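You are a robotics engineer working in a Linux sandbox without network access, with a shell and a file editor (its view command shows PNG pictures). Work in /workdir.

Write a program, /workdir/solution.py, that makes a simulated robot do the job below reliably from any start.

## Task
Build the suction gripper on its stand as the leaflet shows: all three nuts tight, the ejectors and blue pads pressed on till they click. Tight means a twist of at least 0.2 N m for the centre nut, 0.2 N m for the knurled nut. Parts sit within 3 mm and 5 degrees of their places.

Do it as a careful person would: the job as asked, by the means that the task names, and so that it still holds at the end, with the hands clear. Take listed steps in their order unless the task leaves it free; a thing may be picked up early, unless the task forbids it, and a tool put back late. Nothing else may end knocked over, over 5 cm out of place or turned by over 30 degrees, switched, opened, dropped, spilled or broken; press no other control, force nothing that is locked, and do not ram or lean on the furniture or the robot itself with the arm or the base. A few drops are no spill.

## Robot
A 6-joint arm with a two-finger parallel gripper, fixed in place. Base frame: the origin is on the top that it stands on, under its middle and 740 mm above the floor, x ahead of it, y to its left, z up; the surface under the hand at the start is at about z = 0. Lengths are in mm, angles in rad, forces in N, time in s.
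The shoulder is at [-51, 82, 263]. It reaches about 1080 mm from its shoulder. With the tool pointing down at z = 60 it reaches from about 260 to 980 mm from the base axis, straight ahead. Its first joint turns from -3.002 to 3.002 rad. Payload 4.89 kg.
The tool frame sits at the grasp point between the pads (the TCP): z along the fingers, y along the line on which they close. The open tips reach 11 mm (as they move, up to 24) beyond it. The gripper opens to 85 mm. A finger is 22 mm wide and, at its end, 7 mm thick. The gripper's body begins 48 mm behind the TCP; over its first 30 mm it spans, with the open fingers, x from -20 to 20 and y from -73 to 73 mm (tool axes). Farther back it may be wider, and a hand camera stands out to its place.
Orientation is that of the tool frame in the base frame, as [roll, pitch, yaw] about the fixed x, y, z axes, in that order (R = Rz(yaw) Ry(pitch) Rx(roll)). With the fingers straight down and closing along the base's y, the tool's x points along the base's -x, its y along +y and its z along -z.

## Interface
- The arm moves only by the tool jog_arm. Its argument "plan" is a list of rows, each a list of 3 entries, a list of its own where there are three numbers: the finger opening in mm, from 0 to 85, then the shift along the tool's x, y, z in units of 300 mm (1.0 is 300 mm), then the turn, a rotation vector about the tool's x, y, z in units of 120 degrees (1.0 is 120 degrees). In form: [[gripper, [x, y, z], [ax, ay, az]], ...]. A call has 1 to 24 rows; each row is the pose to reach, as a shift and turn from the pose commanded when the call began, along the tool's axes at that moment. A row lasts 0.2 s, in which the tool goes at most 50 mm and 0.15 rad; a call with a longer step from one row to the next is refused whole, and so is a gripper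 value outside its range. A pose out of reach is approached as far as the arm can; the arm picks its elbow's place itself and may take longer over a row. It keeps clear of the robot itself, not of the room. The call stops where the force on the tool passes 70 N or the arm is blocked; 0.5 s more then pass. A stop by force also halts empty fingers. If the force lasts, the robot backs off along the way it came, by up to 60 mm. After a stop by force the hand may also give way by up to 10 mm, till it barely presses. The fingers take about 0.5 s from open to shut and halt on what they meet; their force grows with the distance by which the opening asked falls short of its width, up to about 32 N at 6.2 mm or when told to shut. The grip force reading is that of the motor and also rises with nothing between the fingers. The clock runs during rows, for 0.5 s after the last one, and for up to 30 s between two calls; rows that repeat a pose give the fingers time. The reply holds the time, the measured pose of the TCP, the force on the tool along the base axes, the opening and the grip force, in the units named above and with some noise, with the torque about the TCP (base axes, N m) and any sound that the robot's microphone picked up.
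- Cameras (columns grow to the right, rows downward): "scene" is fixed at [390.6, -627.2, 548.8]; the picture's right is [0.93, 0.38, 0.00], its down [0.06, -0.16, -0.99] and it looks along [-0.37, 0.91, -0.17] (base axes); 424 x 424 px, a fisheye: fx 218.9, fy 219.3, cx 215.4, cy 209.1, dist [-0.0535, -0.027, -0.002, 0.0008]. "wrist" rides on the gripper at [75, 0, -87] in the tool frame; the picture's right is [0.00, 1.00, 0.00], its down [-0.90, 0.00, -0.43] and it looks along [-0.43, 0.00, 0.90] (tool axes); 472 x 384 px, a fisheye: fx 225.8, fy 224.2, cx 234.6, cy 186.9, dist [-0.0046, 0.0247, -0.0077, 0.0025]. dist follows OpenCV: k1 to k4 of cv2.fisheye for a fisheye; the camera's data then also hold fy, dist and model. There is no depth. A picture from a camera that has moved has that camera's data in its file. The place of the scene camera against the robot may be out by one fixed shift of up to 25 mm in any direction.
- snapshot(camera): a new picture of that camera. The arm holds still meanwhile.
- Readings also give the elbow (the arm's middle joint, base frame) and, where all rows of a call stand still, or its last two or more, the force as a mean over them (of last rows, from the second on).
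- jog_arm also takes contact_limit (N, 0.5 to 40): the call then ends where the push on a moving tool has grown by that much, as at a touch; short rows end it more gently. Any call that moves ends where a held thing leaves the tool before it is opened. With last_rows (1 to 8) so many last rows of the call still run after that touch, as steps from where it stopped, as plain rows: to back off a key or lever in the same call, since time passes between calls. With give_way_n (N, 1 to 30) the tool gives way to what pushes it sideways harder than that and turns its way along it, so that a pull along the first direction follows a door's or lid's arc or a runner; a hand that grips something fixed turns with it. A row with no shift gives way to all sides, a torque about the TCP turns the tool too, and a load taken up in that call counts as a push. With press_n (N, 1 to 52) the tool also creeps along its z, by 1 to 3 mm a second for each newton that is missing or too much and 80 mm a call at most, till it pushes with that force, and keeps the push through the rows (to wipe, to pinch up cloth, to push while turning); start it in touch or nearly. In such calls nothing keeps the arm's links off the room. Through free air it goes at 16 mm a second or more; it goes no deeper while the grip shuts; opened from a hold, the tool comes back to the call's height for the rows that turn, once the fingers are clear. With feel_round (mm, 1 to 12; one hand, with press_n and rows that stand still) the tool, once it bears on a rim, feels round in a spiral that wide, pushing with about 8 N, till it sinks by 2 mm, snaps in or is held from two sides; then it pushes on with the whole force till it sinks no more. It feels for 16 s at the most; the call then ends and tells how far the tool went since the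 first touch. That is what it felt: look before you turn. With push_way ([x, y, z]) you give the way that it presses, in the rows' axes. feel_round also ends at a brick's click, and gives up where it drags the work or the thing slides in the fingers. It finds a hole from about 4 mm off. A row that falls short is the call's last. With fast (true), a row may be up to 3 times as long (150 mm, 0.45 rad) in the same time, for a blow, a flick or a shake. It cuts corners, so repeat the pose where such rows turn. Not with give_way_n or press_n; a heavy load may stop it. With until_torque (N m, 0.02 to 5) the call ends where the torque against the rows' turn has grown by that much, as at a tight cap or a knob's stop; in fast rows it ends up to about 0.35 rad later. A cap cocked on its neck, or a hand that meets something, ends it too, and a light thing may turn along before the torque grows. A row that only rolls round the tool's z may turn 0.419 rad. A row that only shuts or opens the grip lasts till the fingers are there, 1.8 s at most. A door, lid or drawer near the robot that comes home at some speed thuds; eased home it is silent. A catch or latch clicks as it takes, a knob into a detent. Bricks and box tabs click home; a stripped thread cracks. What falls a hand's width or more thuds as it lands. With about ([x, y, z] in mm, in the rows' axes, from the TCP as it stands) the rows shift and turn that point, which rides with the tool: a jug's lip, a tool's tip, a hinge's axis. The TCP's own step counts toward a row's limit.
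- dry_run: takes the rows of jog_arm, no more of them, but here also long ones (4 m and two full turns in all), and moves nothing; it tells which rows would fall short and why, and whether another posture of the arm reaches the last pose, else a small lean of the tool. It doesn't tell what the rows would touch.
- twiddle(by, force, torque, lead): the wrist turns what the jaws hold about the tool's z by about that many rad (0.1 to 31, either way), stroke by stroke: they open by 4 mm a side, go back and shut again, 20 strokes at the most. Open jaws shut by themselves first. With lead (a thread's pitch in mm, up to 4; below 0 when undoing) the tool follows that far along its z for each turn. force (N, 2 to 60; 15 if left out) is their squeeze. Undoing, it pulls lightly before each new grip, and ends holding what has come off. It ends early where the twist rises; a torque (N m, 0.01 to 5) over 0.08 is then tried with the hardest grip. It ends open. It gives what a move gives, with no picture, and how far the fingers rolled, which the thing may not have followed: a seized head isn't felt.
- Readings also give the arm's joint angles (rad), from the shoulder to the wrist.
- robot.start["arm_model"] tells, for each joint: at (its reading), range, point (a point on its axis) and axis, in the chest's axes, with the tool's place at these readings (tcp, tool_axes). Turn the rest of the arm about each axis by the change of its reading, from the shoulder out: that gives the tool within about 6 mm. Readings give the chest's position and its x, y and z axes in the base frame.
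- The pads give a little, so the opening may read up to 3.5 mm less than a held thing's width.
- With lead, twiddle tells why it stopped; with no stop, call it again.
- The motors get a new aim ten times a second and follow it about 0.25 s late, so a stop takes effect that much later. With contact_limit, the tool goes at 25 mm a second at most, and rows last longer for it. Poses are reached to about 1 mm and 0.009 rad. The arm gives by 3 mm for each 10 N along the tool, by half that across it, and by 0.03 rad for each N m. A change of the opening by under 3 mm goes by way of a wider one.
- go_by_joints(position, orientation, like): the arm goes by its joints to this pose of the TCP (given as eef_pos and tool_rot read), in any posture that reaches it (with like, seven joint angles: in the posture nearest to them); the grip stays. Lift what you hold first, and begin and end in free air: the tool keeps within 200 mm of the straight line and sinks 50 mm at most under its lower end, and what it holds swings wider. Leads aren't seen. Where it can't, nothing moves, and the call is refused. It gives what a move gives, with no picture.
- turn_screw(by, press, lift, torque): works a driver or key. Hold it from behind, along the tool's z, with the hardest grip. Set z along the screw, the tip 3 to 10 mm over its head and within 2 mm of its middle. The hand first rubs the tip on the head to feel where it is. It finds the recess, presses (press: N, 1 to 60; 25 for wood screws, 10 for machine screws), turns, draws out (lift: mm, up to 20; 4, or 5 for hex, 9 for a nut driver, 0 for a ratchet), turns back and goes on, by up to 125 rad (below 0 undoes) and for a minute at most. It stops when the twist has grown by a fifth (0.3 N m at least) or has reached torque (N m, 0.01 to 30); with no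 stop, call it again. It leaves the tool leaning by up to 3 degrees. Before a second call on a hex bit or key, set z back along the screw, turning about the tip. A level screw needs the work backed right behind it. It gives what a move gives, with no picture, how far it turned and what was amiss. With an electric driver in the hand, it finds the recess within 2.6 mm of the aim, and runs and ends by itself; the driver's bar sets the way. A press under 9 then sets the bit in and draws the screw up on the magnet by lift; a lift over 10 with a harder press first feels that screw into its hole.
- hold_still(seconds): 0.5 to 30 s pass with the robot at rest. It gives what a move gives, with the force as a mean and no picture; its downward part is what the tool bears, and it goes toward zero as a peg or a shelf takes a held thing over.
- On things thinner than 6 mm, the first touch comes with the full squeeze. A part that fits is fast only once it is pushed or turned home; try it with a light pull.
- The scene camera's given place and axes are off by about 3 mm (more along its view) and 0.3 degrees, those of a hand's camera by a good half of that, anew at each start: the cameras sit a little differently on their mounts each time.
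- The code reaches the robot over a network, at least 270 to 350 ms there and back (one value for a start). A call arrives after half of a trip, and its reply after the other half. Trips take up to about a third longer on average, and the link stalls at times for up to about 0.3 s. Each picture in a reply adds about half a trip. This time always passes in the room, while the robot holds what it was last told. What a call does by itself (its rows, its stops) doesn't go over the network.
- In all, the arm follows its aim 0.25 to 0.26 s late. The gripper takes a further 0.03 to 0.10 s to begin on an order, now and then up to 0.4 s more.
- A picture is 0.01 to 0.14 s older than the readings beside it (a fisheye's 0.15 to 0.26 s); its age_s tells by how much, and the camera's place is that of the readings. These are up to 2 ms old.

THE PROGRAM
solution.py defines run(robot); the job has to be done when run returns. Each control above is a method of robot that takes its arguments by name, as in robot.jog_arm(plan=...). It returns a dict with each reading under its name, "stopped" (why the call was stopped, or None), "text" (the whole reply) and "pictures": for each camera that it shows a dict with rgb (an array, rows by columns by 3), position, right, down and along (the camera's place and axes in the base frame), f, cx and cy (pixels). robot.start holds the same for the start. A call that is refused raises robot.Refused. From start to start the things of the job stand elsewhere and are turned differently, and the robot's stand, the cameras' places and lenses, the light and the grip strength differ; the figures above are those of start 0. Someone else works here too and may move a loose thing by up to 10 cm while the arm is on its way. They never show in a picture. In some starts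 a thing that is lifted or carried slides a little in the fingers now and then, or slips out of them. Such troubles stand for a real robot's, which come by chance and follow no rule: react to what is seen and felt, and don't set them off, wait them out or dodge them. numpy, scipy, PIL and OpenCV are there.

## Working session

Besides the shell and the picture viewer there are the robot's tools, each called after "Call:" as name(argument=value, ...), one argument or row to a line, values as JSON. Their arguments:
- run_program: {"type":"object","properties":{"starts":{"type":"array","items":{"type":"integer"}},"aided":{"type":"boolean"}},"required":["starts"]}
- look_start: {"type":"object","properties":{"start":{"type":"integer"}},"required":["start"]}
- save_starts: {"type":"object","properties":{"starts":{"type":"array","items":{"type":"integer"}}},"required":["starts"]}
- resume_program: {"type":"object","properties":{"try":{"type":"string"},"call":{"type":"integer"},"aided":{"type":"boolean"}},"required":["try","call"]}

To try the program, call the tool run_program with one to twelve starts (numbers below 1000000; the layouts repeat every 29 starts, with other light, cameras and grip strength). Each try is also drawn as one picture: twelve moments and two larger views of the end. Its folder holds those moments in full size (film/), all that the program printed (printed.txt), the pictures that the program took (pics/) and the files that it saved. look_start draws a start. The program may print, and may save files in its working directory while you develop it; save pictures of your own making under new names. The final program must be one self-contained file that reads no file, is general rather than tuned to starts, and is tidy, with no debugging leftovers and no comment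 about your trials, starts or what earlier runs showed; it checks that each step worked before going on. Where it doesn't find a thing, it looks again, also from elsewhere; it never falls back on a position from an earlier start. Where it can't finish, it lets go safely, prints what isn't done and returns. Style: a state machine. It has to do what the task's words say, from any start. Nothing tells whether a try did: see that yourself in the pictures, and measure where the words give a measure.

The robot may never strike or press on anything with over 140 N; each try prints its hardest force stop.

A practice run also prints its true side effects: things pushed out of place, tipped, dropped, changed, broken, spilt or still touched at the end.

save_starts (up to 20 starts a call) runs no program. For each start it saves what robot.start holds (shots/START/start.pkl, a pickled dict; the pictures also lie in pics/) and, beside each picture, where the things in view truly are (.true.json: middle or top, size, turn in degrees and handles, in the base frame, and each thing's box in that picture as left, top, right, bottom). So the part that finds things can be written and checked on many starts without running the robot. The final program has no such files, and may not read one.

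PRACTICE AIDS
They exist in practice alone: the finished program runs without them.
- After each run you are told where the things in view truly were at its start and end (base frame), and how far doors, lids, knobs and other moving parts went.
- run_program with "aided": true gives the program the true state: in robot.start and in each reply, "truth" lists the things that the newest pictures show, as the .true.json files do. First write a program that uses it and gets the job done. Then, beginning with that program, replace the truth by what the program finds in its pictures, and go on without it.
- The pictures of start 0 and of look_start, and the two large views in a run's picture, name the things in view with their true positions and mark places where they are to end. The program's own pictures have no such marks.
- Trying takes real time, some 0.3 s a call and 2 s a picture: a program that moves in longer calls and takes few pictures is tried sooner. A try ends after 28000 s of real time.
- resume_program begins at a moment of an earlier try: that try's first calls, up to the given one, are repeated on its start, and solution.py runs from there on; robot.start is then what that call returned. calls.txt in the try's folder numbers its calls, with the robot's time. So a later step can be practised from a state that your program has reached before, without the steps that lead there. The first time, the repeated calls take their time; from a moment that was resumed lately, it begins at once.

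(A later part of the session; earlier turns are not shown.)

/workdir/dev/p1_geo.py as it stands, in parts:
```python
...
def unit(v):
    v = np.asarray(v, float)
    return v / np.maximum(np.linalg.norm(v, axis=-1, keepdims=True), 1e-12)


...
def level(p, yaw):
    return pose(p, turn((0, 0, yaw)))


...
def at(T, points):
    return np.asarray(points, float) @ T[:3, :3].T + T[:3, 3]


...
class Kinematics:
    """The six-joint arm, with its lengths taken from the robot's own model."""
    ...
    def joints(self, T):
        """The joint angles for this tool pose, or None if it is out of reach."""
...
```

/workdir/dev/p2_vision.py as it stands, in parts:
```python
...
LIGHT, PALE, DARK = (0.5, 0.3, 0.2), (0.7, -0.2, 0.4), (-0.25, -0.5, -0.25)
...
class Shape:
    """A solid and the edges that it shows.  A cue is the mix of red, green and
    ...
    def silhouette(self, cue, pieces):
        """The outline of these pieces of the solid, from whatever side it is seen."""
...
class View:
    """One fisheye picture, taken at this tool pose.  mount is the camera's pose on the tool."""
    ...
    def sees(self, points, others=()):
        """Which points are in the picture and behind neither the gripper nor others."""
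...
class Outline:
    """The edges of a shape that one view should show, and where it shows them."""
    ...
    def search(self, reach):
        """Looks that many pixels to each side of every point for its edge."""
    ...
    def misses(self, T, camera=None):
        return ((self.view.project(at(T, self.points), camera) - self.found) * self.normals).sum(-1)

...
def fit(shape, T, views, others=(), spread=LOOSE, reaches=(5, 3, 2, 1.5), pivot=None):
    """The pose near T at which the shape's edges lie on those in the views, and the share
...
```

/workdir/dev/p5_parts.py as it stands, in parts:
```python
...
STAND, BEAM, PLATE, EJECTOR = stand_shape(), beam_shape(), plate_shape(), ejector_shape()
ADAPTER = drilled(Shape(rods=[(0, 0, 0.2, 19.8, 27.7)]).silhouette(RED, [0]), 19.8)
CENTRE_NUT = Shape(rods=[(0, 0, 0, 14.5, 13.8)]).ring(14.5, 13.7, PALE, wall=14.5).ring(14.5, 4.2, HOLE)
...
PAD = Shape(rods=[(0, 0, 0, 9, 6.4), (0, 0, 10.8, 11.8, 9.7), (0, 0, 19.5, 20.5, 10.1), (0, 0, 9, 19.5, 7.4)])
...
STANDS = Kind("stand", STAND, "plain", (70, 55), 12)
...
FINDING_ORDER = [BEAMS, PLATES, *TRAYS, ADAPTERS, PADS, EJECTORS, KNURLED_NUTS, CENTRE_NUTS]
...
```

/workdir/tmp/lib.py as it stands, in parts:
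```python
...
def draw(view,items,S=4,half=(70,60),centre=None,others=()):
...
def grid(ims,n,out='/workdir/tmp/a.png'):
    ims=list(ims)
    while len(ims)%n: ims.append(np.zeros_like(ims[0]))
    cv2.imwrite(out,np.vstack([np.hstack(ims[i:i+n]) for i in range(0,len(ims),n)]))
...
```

```bash
cd /workdir && cat >> tmp/lib.py <<'EOF'
KIND={k.name:k for k in FINDING_ORDER+[STANDS]}
def load(run):
    d=pickle.load(open(glob.glob(f'/workdir/runs/{run}*/views.pkl')[0],'rb')); V=[]
    for t,rgb,tool,op,f,c,dist,held,things in d['views']:
        v=View(dict(f=f[0],fy=f[1],cx=c[0],cy=c[1],dist=dist,rgb=rgb),tool,d['mount'],op); v.t,v.held,v.things=t,held,things; V.append(v)
    d['V']=V; return d
def label(im,t): cv2.putText(im,str(t),(4,16),0,0.55,(0,0,255),2); return im
def raw(v,P,S=4,half=(50,45)): return draw(v,[],S,half,P)
EOF
cat > tmp/t1.py <<'EOF'
exec(open('/workdir/tmp/lib.py').read())
d=load('017_start27'); V=d['V']; ims=[]
for i,sh in ((20,PLATE),(24,PAD),(28,ADAPTER),(37,CENTRE_NUT),(41,CENTRE_NUT),(45,CENTRE_NUT)):
    v=V[i]; T=v.tool@v.held
    h=(45,45)
    ims+= [label(raw(v,at(v.tool,(0,0,15)),4,h),i), draw(v,[(sh,T)],4,h,at(v.tool,(0,0,15)))]
grid(ims,4)
EOF
python3 tmp/t1.py; cat tmp/gp.out
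```

```text
011_start1 cpu 31 rows 371 ['EARLY pad0.0', 'slow6', 'cross4.4', 'missing centre nut', 'regrasp eject3.3']
010_start0 cpu 38 rows 488 ['EARLY pad p0.9', 'EARLY pad0.0', 'EARLY pad0.0', 'regrasp centr4.7', 'regrasp eject4.9', 'regrasp pad3.3']
011_start4 cpu 36 rows 498 ['EARLY centr0.0', 'cross1.0', 'NOWAY seat pad plate', 'eject1.7', 'regrasp eject3.3', 'regrasp pad3.3', 'regrasp pad3.5', 'regrasp pad3.6']
011_start5 cpu 33 rows 448 ['EARLY pad0.0', 'EARLY eject0.0', 'regrasp eject3.3', 'regrasp pad3.3', 'regrasp pad5.2']
011_start2 cpu 103 rows 501 ['EARLY pad0.0', 'regrasp cross5.4', 'slow62', 'regrasp centr5.1', 'regrasp pad p4.1', 'eject1.0', 'regrasp pad3.3', 'regrasp pad3.3', 'pad1.2']
011_start7 cpu 112 rows 470 ['EARLY pad p5.3', 'slow18', 'EARLY pad0.0', 'slow9', 'EARLY pad1.8', 'slow10', 'EARLY pad0.0', 'slow8', 'EARLY eject0.1', 'EARLY knurl0.0', 'regrasp pad3.3', 'slow24', 'regrasp pad3.3']
011_start8 cpu 135 rows 478 ['EARLY pad p0.5', 'EARLY pad0.0', 'EARLY eject0.1', 'EARLY centr0.0', 'cross3.4', 'eject1.4', 'pad1.5', 'slow105']
011_start9 cpu 40 rows 443 ['EARLY pad p0.9', 'slow6', 'EARLY pad0.0', 'slow8', 'EARLY pad0.0', 'EARLY pad0.7', 'EARLY knurl0.0']
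011_start10 cpu 43 rows 420 ['EARLY pad p0.1', 'EARLY pad0.0', 'EARLY eject0.0', 'regrasp knurl4.7']
010_start11 cpu 58 rows 447 ['EARLY pad0.0', 'slow8', 'EARLY pad4.4', 'slow7', 'EARLY knurl0.0', 'slow7', 'EARLY knurl0.0', 'regrasp eject3.3', 'regrasp pad4.4']
011_start12 cpu 57 rows 420 ['EARLY pad p0.0', 'slow10', 'EARLY pad0.0', 'slow9', 'EARLY pad0.0', 'slow6', 'EARLY pad0.0', 'EARLY knurl0.0', 'regrasp eject3.3', 'regrasp pad4.2']
011_start14 cpu 34 rows 414 ['EARLY pad p0.0', 'EARLY pad p1.8', 'EARLY pad0.0', 'pad1.2', 'pad1.2', 'regrasp pad4.4']
011_start15 cpu 77 rows 444 ['EARLY pad p0.2', 'slow8', 'EARLY pad0.0', 'slow8', 'EARLY pad0.0', 'slow8', 'EARLY pad0.0', 'slow7', 'EARLY pad0.0', 'EARLY pad4.8', 'slow8', 'EARLY eject0.0', 'NOWAY pick ejector', 'NOWAY seat ejector', 'regrasp pad3.6']
012_start16 cpu 27 rows 429 ['EARLY pad p0.0', 'EARLY pad0.0', 'EARLY eject0.0', 'pad1.2', 'regrasp pad3.5']
012_start17 cpu 51 rows 527 ['EARLY pad p0.2', 'slow9', 'EARLY pad0.0', 'slow8', 'EARLY pad0.0', 'slow6', 'EARLY knurl0.1', 'eject1.0', 'regrasp eject4.7', 'regrasp pad3.3']
012_start18 cpu 46 rows 427 ['EARLY pad0.0', 'slow9', 'EARLY pad0.0', 'slow6', 'EARLY pad0.0', 'eject2.1', 'regrasp pad4.3', 'regrasp pad4.3']
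012_start19 cpu 79 rows 417 ['EARLY pad0.0', "SETBACK the pad plate can't be grasped", 'eject1.5', 'regrasp pad3.5', 'regrasp pad3.5', 'regrasp pad4.7']
012_start20 cpu 126 rows 334 ['EARLY pad p0.2', 'EARLY pad0.0', 'slow47', "SETBACK the pad plate can't be grasped", 'missing knurled nut', 'missing knurled nut', 'pad1.6']
012_start21 cpu 58 rows 456 ['EARLY pad p1.8', 'slow7', 'EARLY pad0.0', 'slow7', 'EARLY pad1.8', 'slow8', 'EARLY pad0.0', 'regrasp centr3.8', 'NOWAY pick knurled nut', 'regrasp pad3.6']
010_start6 cpu 981 rows 449 ['EARLY pad p1.0', 'slow8', 'EARLY pad0.0', 'slow7', 'EARLY pad0.0', 'slow6', 'EARLY pad0.0', 'regrasp centr3.8', 'regrasp pad p4.0', 'EARLY pad0.0', 'slow38', 'EARLY pad0.0', 'slow35', 'EARLY eject0.0', 'slow29', 'EARLY pad0.0', 'slow28', 'EARLY pad0.0', 'slow30', 'EARLY eject0.0', 'slow31', 'EARLY pad0.0', 'slow26', 'EARLY pad0.0', 'slow29', 'EARLY eject0.0', 'slow20', 'EARLY pad0.0', 'slow29', 'EARLY pad0.0', 'slow32', 'EARLY eject0.0', 'slow32', 'EARLY pad0.0', 'slow34', 'EARLY pad0.0', 'slow23', 'EARLY eject0.0', 'slow27', 'EARLY pad0.0', 'slow30', 'EARLY pad0.0', 'slow23', 'EARLY eject0.0', 'slow21', 'EARLY pad0.0', 'slow27', 'EARLY pad0.0', 'slow26', 'EARLY eject0.0', 'slow27', 'EARLY pad0.0', 'slow31', 'EARLY pad0.0', 'slow29', 'EARLY eject0.0', 'slow23', 'EARLY pad0.0', 'slow24', 'EARLY pad0.0', 'slow23', 'EARLY eject0.0', 'slow24', 'EARLY pad0.0', 'slow30', 'EARLY pad0.0', 'slow28', 'EARLY eject0.0', 'slow27', 'EARLY pad0.0', 'slow37', 'EARLY pad0.0', 'slow33', 'EARLY eject0.0', 'slow33']
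012_start22 cpu 42 rows 397 ['EARLY pad0.0', 'slow7', 'EARLY knurl0.0', 'NOWAY seat pad plate', 'pad p3.5', 'missing knurled nut', 'regrasp eject3.6']
012_start24 cpu 291 rows 603 ['EARLY pad p0.0', 'EARLY pad0.0', 'slow7', 'EARLY pad0.0', 'EARLY eject0.0', 'EARLY pad p0.9', 'EARLY pad p0.1', 'EARLY pad p0.0', 'EARLY pad p0.0', 'slow6', 'EARLY pad p0.0', 'EARLY pad p0.0', 'slow7', 'EARLY pad p0.0', 'slow7', 'EARLY pad p0.0', 'slow7', 'EARLY pad p0.0', 'slow7', 'EARLY pad p0.0', 'slow7', 'EARLY pad p0.0', 'slow7', 'EARLY pad p0.0', 'slow6', 'EARLY pad p0.0', 'slow6', 'EARLY pad p0.0', 'slow7', 'EARLY pad p0.0', 'slow6', 'EARLY pad p0.0', 'slow7', 'EARLY pad p0.0', 'slow7', 'EARLY pad p0.0', 'slow7', 'EARLY pad p0.0', 'slow7', 'EARLY pad p0.0', 'slow7', 'EARLY pad p0.0', 'slow6', 'EARLY pad p0.0', 'slow6', 'EARLY pad p0.0', 'slow7', 'EARLY pad p0.0', 'slow7', 'EARLY pad p0.0', 'slow7', 'EARLY pad p0.0', 'slow7', 'EARLY pad p0.0', 'slow7', 'EARLY pad p0.0', 'slow7', 'EARLY pad p0.0', 'slow7', 'EARLY pad p0.0', 'slow6', 'EARLY pad p0.0', 'slow7', 'EARLY pad p0.0', 'slow8', 'EARLY pad p0.0', 'slow8', 'EARLY pad p0.0', 'slow8', 'EARLY pad p0.0', 'slow8', 'EARLY pad p0.0', 'slow7', 'EARLY pad p0.0', 'slow7', 'EARLY pad p0.0', 'slow7', 'EARLY pad p0.0', 'slow7']
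```

View /workdir/tmp/a.png

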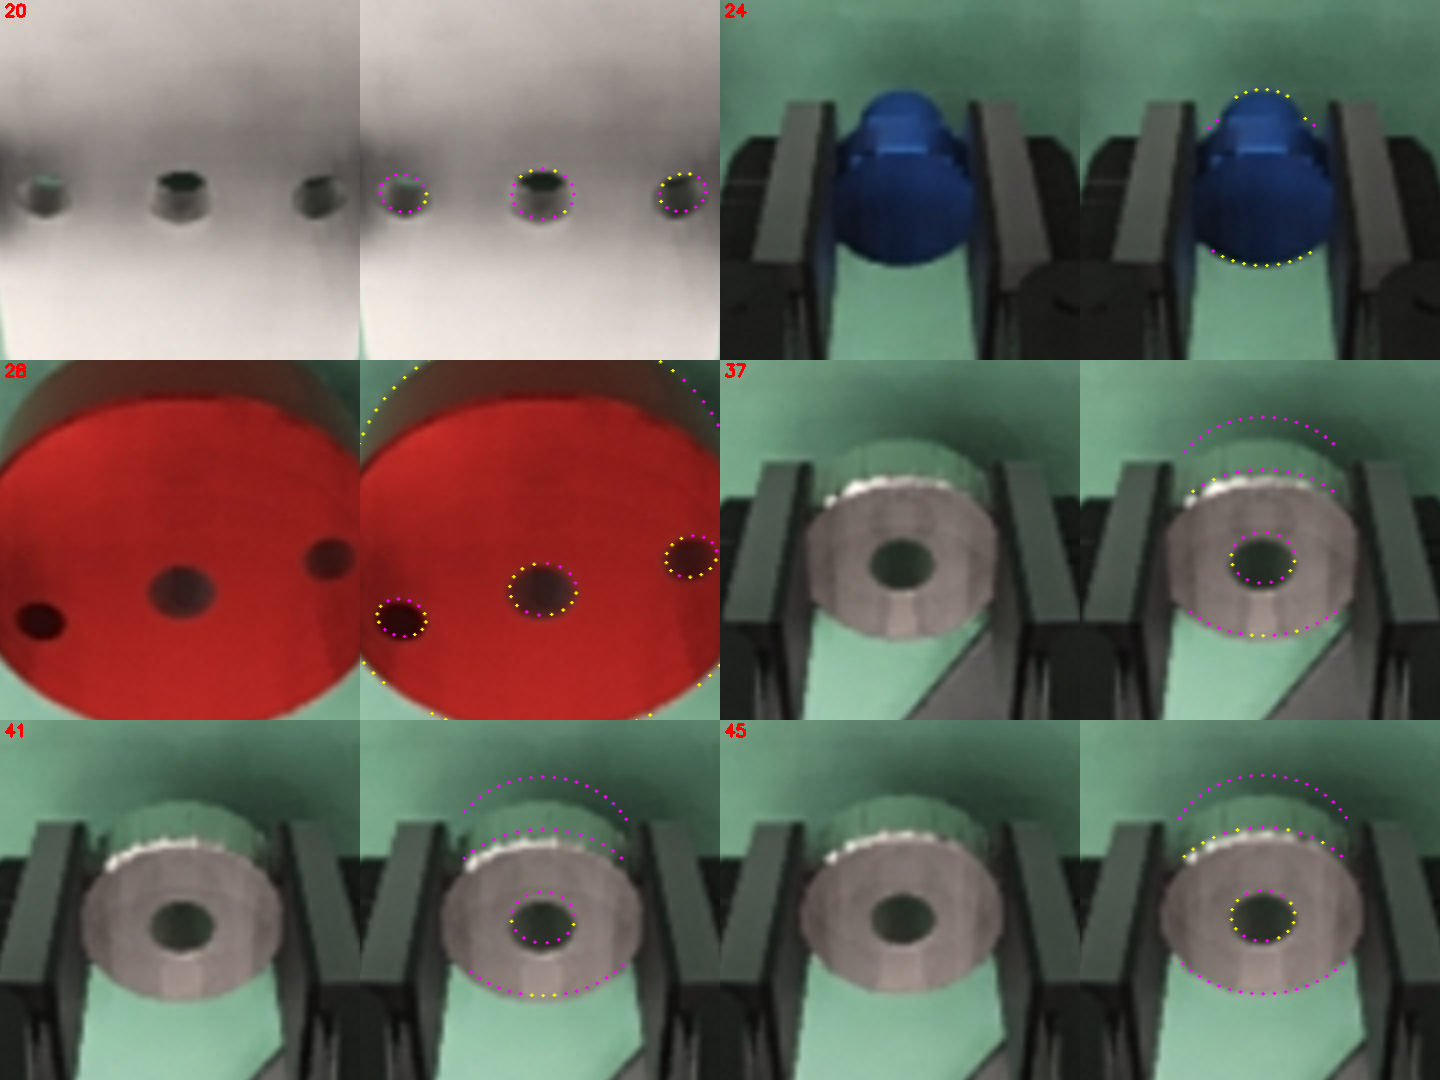

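```bash
cd /workdir && pkill -f tmp/gp.py; cut -c1-200 runs/017_start12/log.txt | awk '$1>440 && $1<800' | grep -v "settle\|feel"
```

```text
  442.8     look 68
  442.8   refresh True [ 1.   -1.51  0.08  0.   -0.    0.  ]
  442.8 SAY put the centre nut aside
  442.8 plan centre nut [635.92 167.83   0.23] tilt 0 aside False ('cost 0.0 sq 1 open 40 back 48 worldlean 0', 'tip', array([0. , 0. , 2.2])) cpu 0.3
  444.9     look 69
  444.9   refresh True [ 0.4   0.04  0.07  0.   -0.    0.  ]
  451.5   grip 0 25.5 [-0.22 -0.07  0.07]
  453.4     look 70
  453.4   hold q 0.81 change [ 3.66 -0.09 -7.83 -0.05  7.61  0.59] mid [-6.55  0.11 25.89] w 25.5
  456.0     look 71
  456.0   hold q 0.62 change [-0.08  0.02  0.   -0.01 -0.01 -0.09] mid [-6.47  0.08 25.88] w 25.5
  463.1     look 72
  463.1   refresh True [-2.18  2.75  0.07 -0.   -0.    0.  ]
  463.1 SAY put the centre nut aside
  463.1 plan centre nut [631.66 167.62   0.03] tilt 0 aside False ('cost 0.0 sq 1 open 40 back 48 worldlean 0', 'tip', array([0. , 0. , 2.2])) cpu 0.9
  465.6     look 73
  465.6   refresh True [ 0.14 -0.29  0.14 -0.   -0.    0.01]
  471.3   grip 0 25.6 [ 0.08 -0.06  0.1 ]
  473.2     look 74
  473.2   hold q 0.66 change [ 0.33 -0.08 -0.   -0.02 -0.02 -0.  ] mid [ 0.02  0.07 18.63] w 25.6
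  475.9     look 75
  475.9   hold q 0.63 change [-0.1  -0.08  0.   -0.   -0.03 -0.  ] mid [ 0.13  0.16 18.63] w 25.6
  481.9   press 6 {} off [0.52 0.03 9.49] tilt 0.0 yaw 0.2 F [ 0.4  -0.05 -0.63]
  483.1   press 2 {} off [ 0.73 -0.47  8.19] tilt 0.0 yaw 0.1 F [ 0.76 -0.23 -0.34]
  509.9     reply ['fingers rolled: 6.283', 'strokes: 4']
  509.9   twiddle 6.3 tool [ 0.07 -0.19 32.92] w 38.7
  511.6     look 76
  511.6   height 6.665999238367306
  579.4     reply ['fingers rolled: 17.977', 'strokes: 7']
  579.4   twiddle 31 tool [ 0.07  0.24 30.32] w 41.1
  581.1     look 77
  581.1   height 0.16642772559306707
  652.7     reply ['fingers rolled: 15.272', 'strokes: 7', 'stopped: the twist at the wrist rose to the torque asked for']
  652.7   twiddle 31 tool [ 0.07  0.1  23.82] w 38.8
  654.3     look 78
  654.3   height -0.5701075442783718
  659.5     look 79
  666.4     look 80
  666.4   built [('cross beam', array([-0.78,  0.26,  0.22,  0.03,  0.02,  0.01]))]
  666.4 SAY the centre nut is on
  666.4 plan pad plate [447.86  23.72   2.17] tilt 3 aside False ('cost 0.1 sq 1 open 68 back 48 worldlean 3', 'tip', array([ 0. , -0. ,  1.5])) cpu 0.4
  675.1     look 81
  675.1   refresh True [ 0.04 -0.33  0.65  0.5   0.04 -0.11]
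  682.3   grip 0 56.3 [-0.56 -0.02  2.87]
  684.2     look 82
  684.2   hold q 0.88 change [ 1.16 -0.11 -0.86 -0.05  0.17  0.17] mid [-0.62  0.1  18.71] w 56.3
  688.6     look 83
  688.6   hold q 0.81 change [ 0.2   0.03  0.   -0.03  0.14 -0.04] mid [-0.87  0.06 18.7 ] w 56.3
  695.1   press 10 {} off [ 0.14  0.09 21.77] tilt 0.3 yaw 0.2 F [0.38 0.7  7.09]
  697.6   press 10 {} off [ 0.   -0.05 21.77] tilt 0.3 yaw 0.2 F [1.45 0.31 9.  ]
  697.6     look 84
  697.6   hold q 0.91 change [-0.05 -0.01 -0.01 -0.04  0.   -0.01] mid [-0.82  0.05 18.71] w 56.3
  703.4     reply ['the tool went since the first touch: [1.1, -0.7, -22.9]', 'stopped in row 2: it sank and bears again, or is held from two sides; the commanded pose is now the measured o']
  704.6   press 2 {} off [ 0.21 -1.08 -0.94] tilt 0.2 yaw 0.1 F [-0.33  0.08  0.34]
  707.5     look 85
  707.5   height -1.2203521527963375
  707.5 SAY the pad plate is on
  707.5 plan pad plate [574.61 478.3    0.02] tilt 1 aside False ('cost 0.0 sq 1 open 68 back 48 worldlean 0', 'tip', array([ 0. , -0. ,  1.5])) cpu 0.2
  712.5     look 86
  712.5   refresh True [-0.01 -0.05 -0.06 -0.05 -0.02 -0.  ]
  719.7   grip 0 56.3 [0.08 0.05 0.33]
  721.5     look 87
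  721.5   hold q 0.89 change [ 0.73 -0.09 -0.   -0.12  0.07  0.08] mid [-0.77  0.06 17.65] w 56.3
  725.5     look 88
  725.5   hold q 0.77 change [ 0.12  0.07  0.01 -0.02  0.13 -0.08] mid [-0.93 -0.02 17.63] w 56.3
  729.8   press 10 {} off [ 0.04 -0.85  1.8 ] tilt 0.3 yaw 0.1 F [ 0.85 -2.02 -0.43]
  732.2   press 10 {} off [-0.07 -0.48 -1.11] tilt 0.4 yaw 0.1 F [-1.06 -2.27  7.51]
  733.5   press 2 {} off [-0.07 -0.48 -1.11] tilt 0.4 yaw 0.1 F [-0.14 -3.05  3.41]
  736.8     look 89
  736.8   height -1.1011730138955755
  736.8 SAY the pad plate is on
  736.8 plan knurled nut [386.94 232.53   0.03] tilt 0 aside False ('cost 0.0 sq 1 open 40 back 60 worldlean 0', 'tip', array([ 0. , -0. ,  2.2])) cpu 0.8
  740.8     look 90
  740.8   refresh True [ -0.37  -2.97   1.36 -18.55   0.4   -0.04]
  740.8 plan knurled nut [389.61 231.19   1.39] tilt 19 aside False ('cost 3.8 sq 0 open 40 back 60 worldlean 0', 'tip', array([0.  , 0.95, 4.36])) cpu 2.5
  744.8     look 91
  744.8   refresh True [ 0.3  -0.16 -0.   -0.02 -0.96  2.86]
  751.7   grip 0 25.6 [ 0.06 -0.05  0.08]
  754.2     look 92
  754.2   hold q 1.00 change [ 18.64  -0.11  -3.83  -0.02 -23.35   0.23] mid [-7.68  0.16 29.86] w 25.6
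  758.1     look 93
  758.1   hold q 1.00 change [ 0.03  0.02  0.    0.    0.   -0.02] mid [-7.7   0.14 29.85] w 25.6
  765.0     look 94
  765.0   refresh True [-0.28  7.99  0.13 -0.   -0.    0.  ]
  765.0 SAY put the knurled nut aside
  765.0 plan knurled nut [391.6  243.05   0.09] tilt 0 aside False ('cost 0.0 sq 1 open 40 back 48 worldlean 0', 'tip', array([0. , 0. , 2.2])) cpu 1.0
  769.1     look 95
  769.1   refresh True [  3.54  -1.54  -1.08  -7.74 -15.36   0.01]
  769.1 plan knurled nut [395.42 242.52  -0.99] tilt 17 aside False ('cost 3.8 sq 0 open 40 back 72 worldlean 0', 'tip', array([-0.77,  0.44,  4.33])) cpu 0.9
  771.8     look 96
  771.8   refresh True [-0.32  0.12  0.38 -0.91  0.46 -3.28]
  777.7   grip 0 27.1 [ 0.05 -0.02  0.66]
  779.6     look 97
  779.6   hold q 0.97 change [ 17.32   0.03  -1.15   0.01 -23.67  -0.2 ] mid [-7.38 -0.07 26.94] w 27.1
  783.8     look 98
  783.8   hold q 1.00 change [-0.04 -0.08  0.   -0.01  0.01  0.09] mid [-7.35  0.02 26.94] w 27.1
  790.7     look 99
  790.7   refresh True [ -4.77   1.13   1.04 -11.62 -21.83   0.01]
  790.7 SAY put the knurled nut aside
  790.7 plan knurled nut [391.62 240.49   1.  ] tilt 25 aside False ('cost 4.0 sq 0 open 40 back 48 worldlean 9', 'tip', array([-0.67,  0.39,  4.3 ])) cpu 1.6
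  794.0     look 100
  794.0   refresh True [-0.05  0.78  0.18  2.37 -1.26  5.83]
  794.0 plan knurled nut [392.12 241.12   0.99] tilt 25 aside False ('cost 4.4 sq 0 open 40 back 48 worldlean 11', 'tip', array([-0.38,  0.  ,  6.27])) cpu 2.5
  799.0     look 101
  799.0   refresh True [ 0.65 -0.43 -0.27  0.4  -0.22  1.  ]
```

```bash
cd /workdir && cat > tmp/t1.py <<'EOF'
exec(open('/workdir/tmp/lib.py').read())
d=load('017_start12'); V=d['V']; ims=[]
S=[T for n,T in V[76].things if n=='stand'][0]
for i in (76,77,78): ims.append(label(raw(V[i],at(S,(0,0,90)),5,(36,36)),i))
ims.append(label(raw(V[73],(631.66,167.62,7),5,(36,36)),73))
for i,P in ((90,(386.9,232.5,7)),(95,(391.6,243,7))): ims.append(label(raw(V[i],P,5,(36,36)),i))
for i in (92,97): ims.append(label(raw(V[i],at(V[i].tool,(0,0,15)),5,(36,36)),i))
grid(ims,4)
EOF
python3 tmp/t1.py
```

```text
(no output)
```

View /workdir/tmp/a.png

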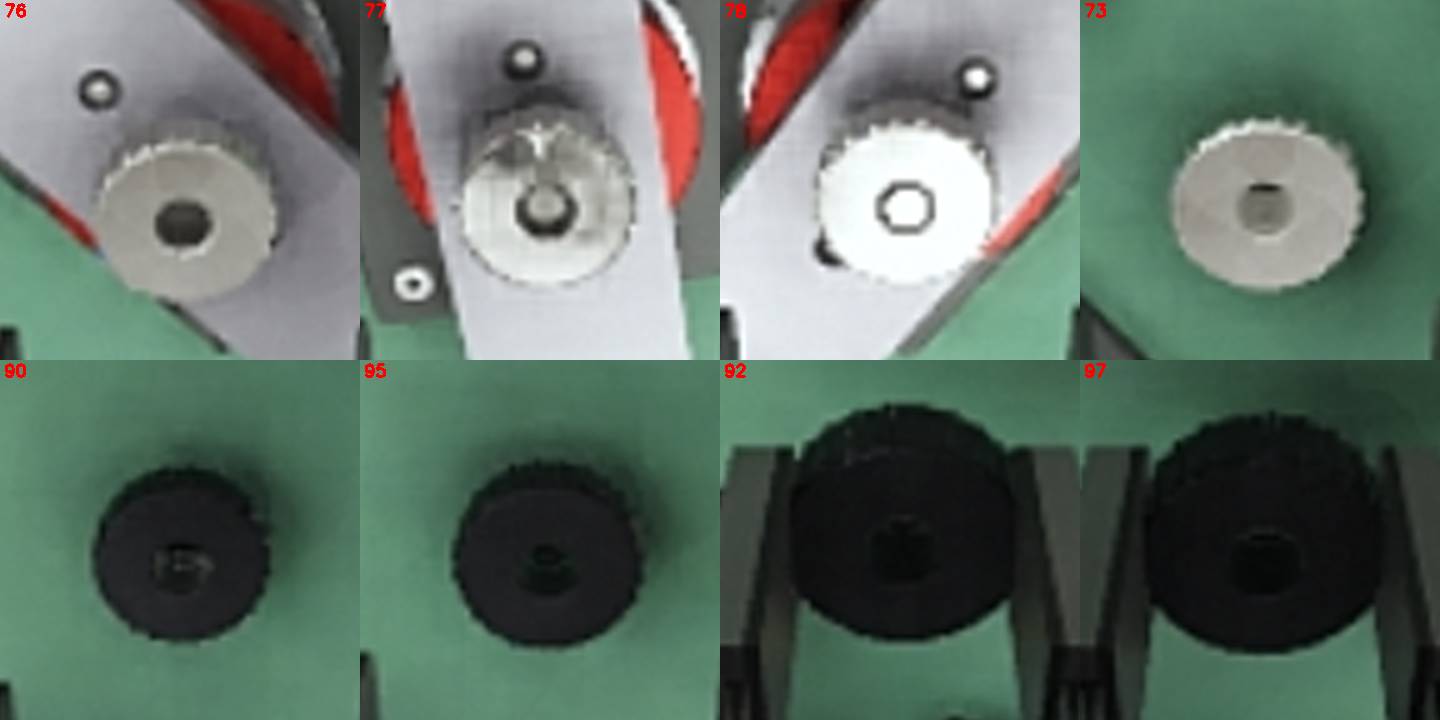

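```bash
cd /workdir && cat > tmp/t1.py <<'EOF'
exec(open('/workdir/tmp/lib.py').read())
d=load('017_start12'); V=d['V']; ims=[]
print(d['mount'][:3,3],[T for n,T in V[76].things if n=='stand'][0][:3,3])
# low views of nuts in the survey
e=load('017_start27')
for dd,P in ((d,(433,-104,7)),(d,(639,175,7)),(d,(433,142,7)),(e,(367,175,7)),(e,(397,365,7)),(e,(336,102,7))):
    P=np.array(P,float); vs=[v for v in dd['V'][:19] if v.sees(P[None])[0] and np.linalg.norm(v.eye-P)<330]
    vs.sort(key=lambda v:unit(v.eye-P)[2])
    for v in vs[:2]: ims.append(label(raw(v,P,8,(18,18)),'%.2f %d'%(unit(v.eye-P)[2],np.linalg.norm(v.eye-P))))
grid(ims,5)
def rms(sh,T,v,sp):
    T,q=fit(sh,T,[v],(),sp,(6,4,2,1.5,1.5)); o=Outline(sh,T,v).search(1.5); m=o.misses(T)
    return T,np.sqrt(np.average(np.minimum(m**2,1),weights=o.weights))
for z0 in (0,2,3,4,5,6):
  for r in (13.4,13.7,14):
    sh=Shape(rods=[(0,0,z0,14,r)]).silhouette(DARK,[0])
    print(z0,r,[round(rms(sh,level(P,0),V[i],(9,9,.01,1e-4,1e-4,1e-4))[1],2) for i,P in ((90,(386.9,232.5,0)),(95,(391.6,243,0)))])
EOF
python3 tmp/t1.py
```

```text
[ 73.98  -0.1  -86.88] [548.73 229.29   0.68]
0 13.4 [np.float64(0.69), np.float64(0.65)]
0 13.7 [np.float64(0.62), np.float64(0.5)]
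0 14 [np.float64(0.44), np.float64(0.52)]
2 13.4 [np.float64(0.57), np.float64(0.51)]
2 13.7 [np.float64(0.61), np.float64(0.57)]
2 14 [np.float64(0.55), np.float64(0.57)]
3 13.4 [np.float64(0.56), np.float64(0.48)]
3 13.7 [np.float64(0.49), np.float64(0.46)]
3 14 [np.float64(0.59), np.float64(0.64)]
4 13.4 [np.float64(0.55), np.float64(0.47)]
4 13.7 [np.float64(0.41), np.float64(0.37)]
4 14 [np.float64(0.53), np.float64(0.57)]
5 13.4 [np.float64(0.56), np.float64(0.52)]
5 13.7 [np.float64(0.36), np.float64(0.32)]
5 14 [np.float64(0.38), np.float64(0.45)]
6 13.4 [np.float64(0.63), np.float64(0.59)]
6 13.7 [np.float64(0.37), np.float64(0.34)]
6 14 [np.float64(0.3), np.float64(0.37)]
```

View /workdir/tmp/a.png

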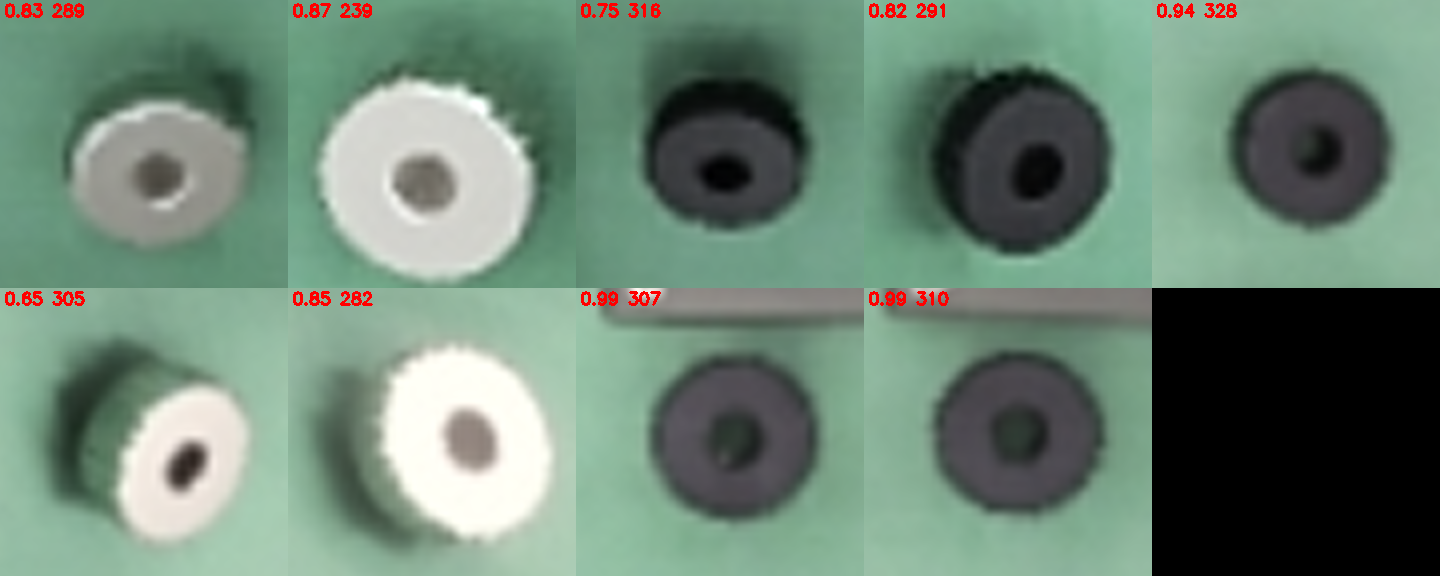

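```bash
cd /workdir && cut -c1-170 runs/017_start12/log.txt | awk '($1>930 && $1<1016)||($1>1200&&$1<1232)' | grep -v "settle"; cat > tmp/t1.py <<'EOF'
exec(open('/workdir/tmp/lib.py').read())
e=load('017_start27'); V=e['V']; ims=[]
ims.append(label(raw(V[46],at(V[46].tool,(0,0,15)),5,(36,36)),46))
for i in (47,48): ims.append(label(raw(V[i],(400,350,7),2,(90,90)),i))
for v in V[-12:]:
    if v.sees(np.array([[326,317,7.]]))[0] and len(ims)<8: ims.append(label(raw(v,(326,317,7),8,(22.5,22.5)),v.t))
grid(ims,4)
EOF
python3 tmp/t1.py; grep -n "detect\|refresh\|plan" runs/017_start27/log.txt | cut -c1-200 | tail -22
```

```text
  932.0     look 123
  932.0   refresh True [ 4.01 -7.23  0.15 -0.    0.    0.  ]
  932.0 SAY put the knurled nut aside
  932.0 plan knurled nut [389.45 242.61   0.12] tilt 0 aside False ('cost 0.0 sq 1 open 40 back 72 worldlean 0', 'tip', array([-0. , -0. ,  2.2])) cpu 1.1
  935.8     look 124
  935.8   refresh True [-2.25  0.49  1.11  4.3  16.58 -0.03]
  935.8 plan knurled nut [391.74 242.34   1.22] tilt 17 aside False ('cost 3.7 sq 0 open 40 back 48 worldlean 8', 'tip', array([0.75, 0.2 , 4.3 ])) cpu 3.3
  941.4     look 125
  941.4   refresh True [-0.22 -0.84 -0.32 -2.69  0.7   9.02]
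  945.7   feel [-0.22  0.06 -0.39]
  947.0   grip 0 28.0 [ 0.24 -0.5   0.26]
  949.2     reply ['stopped in row 7: the held thing left the tool; the commanded pose is now the measured one']
  949.2   feel touched [ 1.06  4.84 45.24]
  949.2 SAY pick: the knurled nut slipped out of the fingers
  953.7     look 126
  958.1     look 127
  958.1   detect 2 [('knurled nut', array([389.  , 242.17,   0.22]), 0)]
  958.1 plan knurled nut [389.   242.17   0.22] tilt 0 aside False ('cost 0.0 sq 1 open 40 back 48 worldlean 0', 'tip', array([0. , 0. , 2.2])) cpu 1.1
  965.3     look 128
  965.3   refresh True [  1.82  -3.37   0.71 -17.06 -10.14   0.02]
  965.3 plan knurled nut [392.69 241.11   0.93] tilt 20 aside False ('cost 3.8 sq 0 open 40 back 48 worldlean 4', 'tip', array([-0.7 ,  0.7 ,  4.37])) cpu 2.4
  970.5     look 129
  970.5   refresh True [ 0.51  0.28  0.01  0.71 -1.19  3.84]
  975.9   feel [-0.31  0.2  -0.75]
  977.2   grip 0 27.5 [-0.26 -0.17  0.37]
  979.6   feel [-0.34 -0.64  0.03]
  979.6     look 130
  979.6   hold q 1.00 change [ 19.34  -0.09  -1.77  -0.01 -26.64   0.17] mid [-6.59  0.13 29.31] w 27.5
  984.8     look 131
  984.8   hold q 0.97 change [ 0.02 -0.07  0.    0.02  0.01 -0.2 ] mid [-6.62  0.18 29.31] w 27.5
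  989.2   feel touched [-0.29  0.04  0.23]
  992.1     look 132
  992.1   refresh True [-5.33  5.4   0.1  -0.   -0.    0.  ]
  992.1 SAY put the knurled nut aside
  992.1 plan knurled nut [392.34 243.03   0.06] tilt 0 aside False ('cost 0.0 sq 1 open 40 back 48 worldlean 0', 'tip', array([-0. ,  0. ,  2.2])) cpu 0.7
  996.0     look 133
  996.0   refresh True [  3.19   1.68   0.81   5.46 -19.28   0.05]
  996.0 plan knurled nut [395.94 242.93   0.87] tilt 20 aside False ('cost 3.8 sq 0 open 40 back 60 worldlean 4', 'tip', array([-0.87, -0.5 ,  4.37])) cpu 2.2
 1000.1     look 134
 1000.1   refresh True [-0.26 -0.19  0.24 -0.73 -0.21 -2.07]
 1005.8   feel [ 0.17  0.38 -0.03]
 1007.0   grip 0 25.6 [-0.22 -0.22  1.58]
 1009.5   feel [-0.04 -0.04 -0.39]
 1009.5     look 135
 1009.5   hold q 1.00 change [ 18.83  -0.06  -2.38   0.01 -24.26  -0.02] mid [-7.82  0.05 28.9 ] w 25.6
 1014.4 SAY put_aside: the knurled nut slipped out of the fingers
 1015.5     reply ['stopped in row 1: the held thing left the tool; the commanded pose is now the measured one']
 1015.5 SAY search: stopped in row 1: the held thing left the tool; the commanded pose is now the measured one
 1202.0     look 170
 1202.0   refresh True [ -1.85   6.32   7.48 -28.9   -8.13   0.34]
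 1202.0 plan knurled nut [418.89 -70.5    1.04] tilt 18 aside False ('cost 1.4 sq 1 open 40 back 48 worldlean 18', 'tip', array([0. , 0. , 6.2])) cpu 0.6
 1204.7     look 171
 1204.7   refresh True [-0.16  1.97  0.55  0.31 -1.05  3.3 ]
 1206.5     reply ["out of reach, approached as far as the arm can: row 1 (row 1: the arm would meet the robot's body; short by 4."]
 1209.1   feel [-0.34  0.24  0.39]
 1210.4   grip 0 25.6 [0.14 0.04 0.03]
 1212.2   feel [0.01 0.27 1.01]
 1212.2     look 172
 1212.2   hold q 0.50 change [ 2.28 -0.09  1.61  0.   -8.55 -0.  ] mid [ 1.16  0.09 20.78] w 25.6
 1215.3     look 173
 1215.3   hold q 0.48 change [-0.01 -0.03  0.   -0.   -0.01  0.01] mid [ 1.18  0.12 20.78] w 25.6
 1219.5   feel touched [-0.84  0.44 -7.48]
 1222.4     look 174
 1222.4   refresh True [ 0.65 -1.47  0.09 -0.   -0.   -0.  ]
 1222.4 SAY put the knurled nut aside
 1222.4 plan knurled nut [413.11 -60.98   0.05] tilt 0 aside False ('cost 0.0 sq 1 open 40 back 48 worldlean 0', 'tip', array([0. , 0. , 2.2])) cpu 0.8
 1225.0     look 175
 1225.0   refresh True [  0.73  -3.09   0.31 -17.8   -5.8    0.05]
 1225.0 plan knurled nut [415.68 -62.85   0.36] tilt 19 aside False ('cost 1.4 sq 1 open 40 back 48 worldlean 18', 'tip', array([0. , 0. , 6.2])) cpu 0.7
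 1227.9     reply ["out of reach, approached as far as the arm can: row 3 (row 3: the arm would meet the robot's body; short by 4."]
 1227.9 SAY pick: out of reach
 1229.5 plan knurled nut [415.68 -62.85   0.36] tilt 19 aside False ('cost 1.4 sq 1 open 40 back 48 worldlean 18', 'tip', array([0. , 0. , 6.2])) cpu 0.5
 1231.0     reply ["out of reach, approached as far as the arm can: row 1 (row 1: the arm would meet the robot's body; short by 31"]
 1231.0 SAY pick: out of reach
156:  426.9 plan centre nut [303.06 295.56  -1.32] tilt 0 aside False ('cost 1.1 sq 1 open 36 back 48 worldlean 0', 'tip', array([0. , 0. , 4.2])) cpu 0.7
158:  429.3   refresh True [ 0.12 -0.01 -0.27  0.    0.   -0.01]
169:  448.1   refresh False [0. 0. 0. 0. 0. 0.]
173:  455.2   detect 2 []
188:  525.2   detect 14 [('centre nut', array([342.52, 325.38,  -5.28]), 3)]
189:  525.2 plan centre nut [342.52 325.38  -5.28] tilt 3 aside False ('cost 1.8 sq 1 open 40 back 60 worldlean 2', 'tip', array([-0. , -0. ,  8.7])) cpu 0.6
191:  533.9   refresh True [ 0.47 -1.12 -0.3   0.29  0.3  -8.51]
202:  551.0   refresh False [0. 0. 0. 0. 0. 0.]
206:  558.3   detect 2 []
221:  620.3   detect 14 [('centre nut', array([325.8 , 316.63,  -0.67]), 0)]
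222:  620.3 plan centre nut [325.8  316.63  -0.67] tilt 0 aside False ('cost 0.0 sq 1 open 40 back 60 worldlean 0', 'tip', array([ 0. , -0. ,  2.2])) cpu 0.6
224:  629.6   refresh False [0. 0. 0. 0. 0. 0.]
228:  636.8   detect 2 []
243:  706.2   detect 14 []
258:  775.8   detect 14 [('centre nut', array([328.04, 316.91,  -4.8 ]), 7)]
259:  775.8 plan centre nut [328.04 316.91  -4.8 ] tilt 7 aside False ('cost 2.0 sq 1 open 40 back 60 worldlean 7', 'tip', array([-0. ,  0. ,  8.7])) cpu 0.4
261:  784.8   refresh False [0. 0. 0. 0. 0. 0.]
265:  792.4   detect 2 []
280:  852.5   detect 14 [('centre nut', array([325.6 , 316.7 ,  -0.82]), 0)]
281:  852.5 plan centre nut [325.6  316.7   -0.82] tilt 0 aside False ('cost 0.0 sq 1 open 40 back 60 worldlean 0', 'tip', array([ 0. , -0. ,  2.2])) cpu 0.7
283:  861.8   refresh False [0. 0. 0. 0. 0. 0.]
287:  868.9   detect 2 []
```

View /workdir/tmp/a.png

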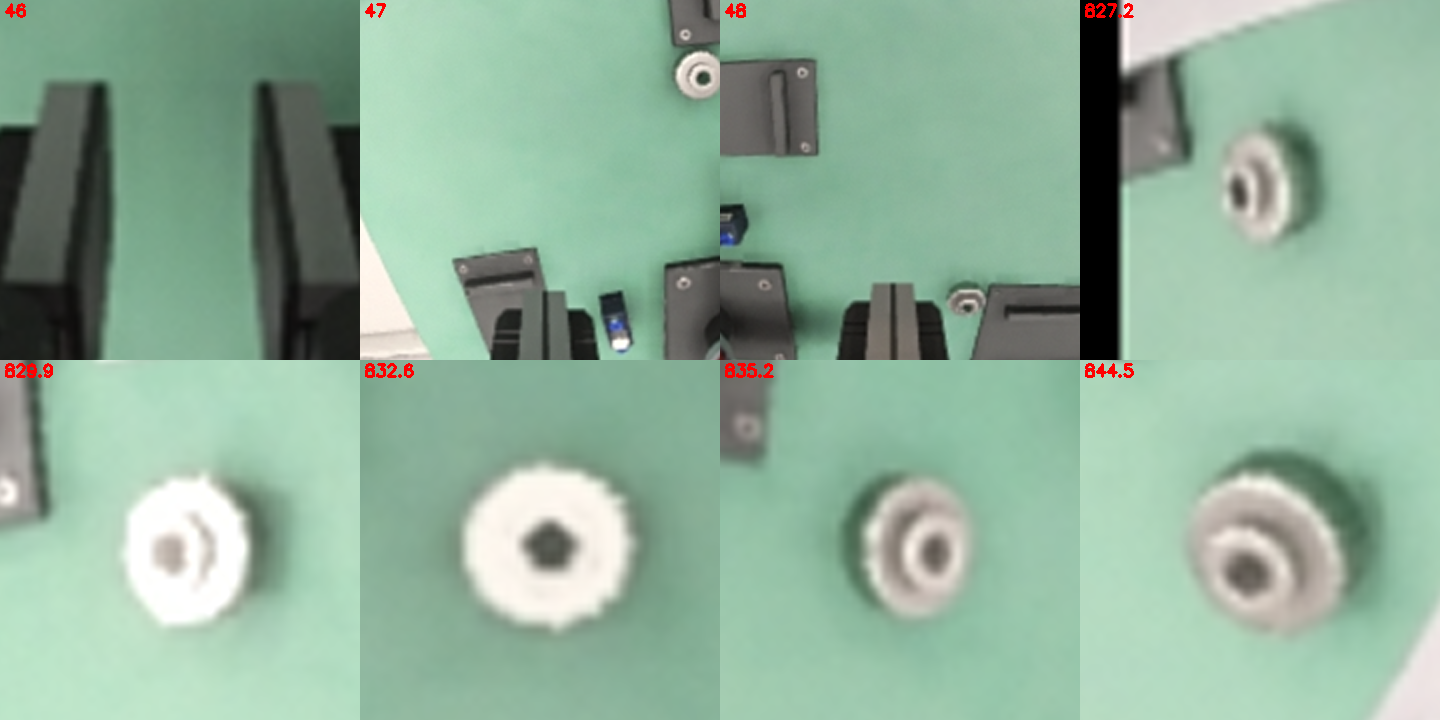

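```bash
cd /workdir && ls runs/017_start12 | head; tail -3 runs/017_start12/calls.txt | cut -c1-600; cat > tmp/t1.py <<'EOF'
exec(open('/workdir/tmp/lib.py').read())
d=load('017_start12'); V=d['V']; arm=Kinematics(d['start'])
print(arm.hub,arm.offsets,arm.upper,arm.fore,arm.wrist,arm.hand,arm.limits.T)
for i in (170,171,172,174,175): print(i,V[i].tool[:3,3],V[i].tool[:3,2],arm.joints(V[i].tool),V[i].eye)
print(d['mat'])
EOF
python3 tmp/t1.py; grep -h "would meet" -r runs/*/printed.txt runs/*/log.txt | cut -c1-200 | sort | uniq -c | head
```

```text
calls.txt
film
film.png
log.txt
pics
printed.txt
solution.py
views.pkl
633 1262.8 s jog_arm
634 1267.8 s jog_arm
635 1269.0 s jog_arm
[ 60.6  -0.6 262.6] [  0.   138.01   7.     6.97 134.02 134.01] 425.0770625243872 391.98839117508953 99.95515 242.11849140166268 [[-2.97 -1.66  0.03 -1.15 -2.97 -3.05]
 [ 2.97  1.95  2.86  4.76  2.97  3.05]]
170 [420.6  -72.33  73.63] [-0.  0. -1.] [-0.57  0.22  2.53  2.75  1.57  0.02] [359.34 -31.08 160.62]
171 [399.94 -58.37  74.79] [ 0.24 -0.16 -0.96] [-0.57  0.3   2.78  3.37  1.57  0.03] [320.2   -5.09 136.64]
172 [409.78 -64.36  52.57] [ 0.28 -0.15 -0.95] [-0.59  0.48  2.77  3.57  1.55 -0.05] [325.17 -15.44 111.47]
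174 [402.91 -55.04  84.6 ] [ 0.13 -0.08 -0.99] [-0.56  0.16  2.68  2.99  1.57  0.04] [331.04  -7.14 159.18]
175 [413.69 -61.3   74.24] [-0. -0. -1.] [-0.55  0.2   2.55  2.76  1.57  0.05] [352.73 -19.19 161.02]
[[  0.7   -0.71  -0.   485.34]
 [  0.71   0.7   -0.   307.72]
 [  0.     0.     1.    -0.04]
 [  0.     0.     0.     1.  ]]
      1  1165.0     reply ["out of reach, approached as far as the arm can: row 2 (row 2: the arm would meet the robot's body; short by 11"]
      1  1206.5     reply ["out of reach, approached as far as the arm can: row 1 (row 1: the arm would meet the robot's body; short by 4."]
      1  1227.9     reply ["out of reach, approached as far as the arm can: row 3 (row 3: the arm would meet the robot's body; short by 4."]
      1  1231.0     reply ["out of reach, approached as far as the arm can: row 1 (row 1: the arm would meet the robot's body; short by 31"]
      1  1234.1     reply ["out of reach, approached as far as the arm can: row 1 (row 1: the arm would meet the robot's body; short by 19"]
      1  1237.2     reply ["out of reach, approached as far as the arm can: row 1 (row 1: the arm would meet the robot's body; short by 19"]
      1  1240.7     reply ["out of reach, approached as far as the arm can: row 1 (row 1: the arm would meet the robot's body; short by 9."]
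      1  1244.1     reply ["out of reach, approached as far as the arm can: row 2 (row 2: the arm would meet the robot's body; short by 26"]
      1  1247.2     reply ["out of reach, approached as far as the arm can: row 1 (row 1: the arm would meet the robot's body; short by 13"]
      1  1250.4     reply ["out of reach, approached as far as the arm can: row 2 (row 2: the arm would meet the robot's body; short by 7."]
```

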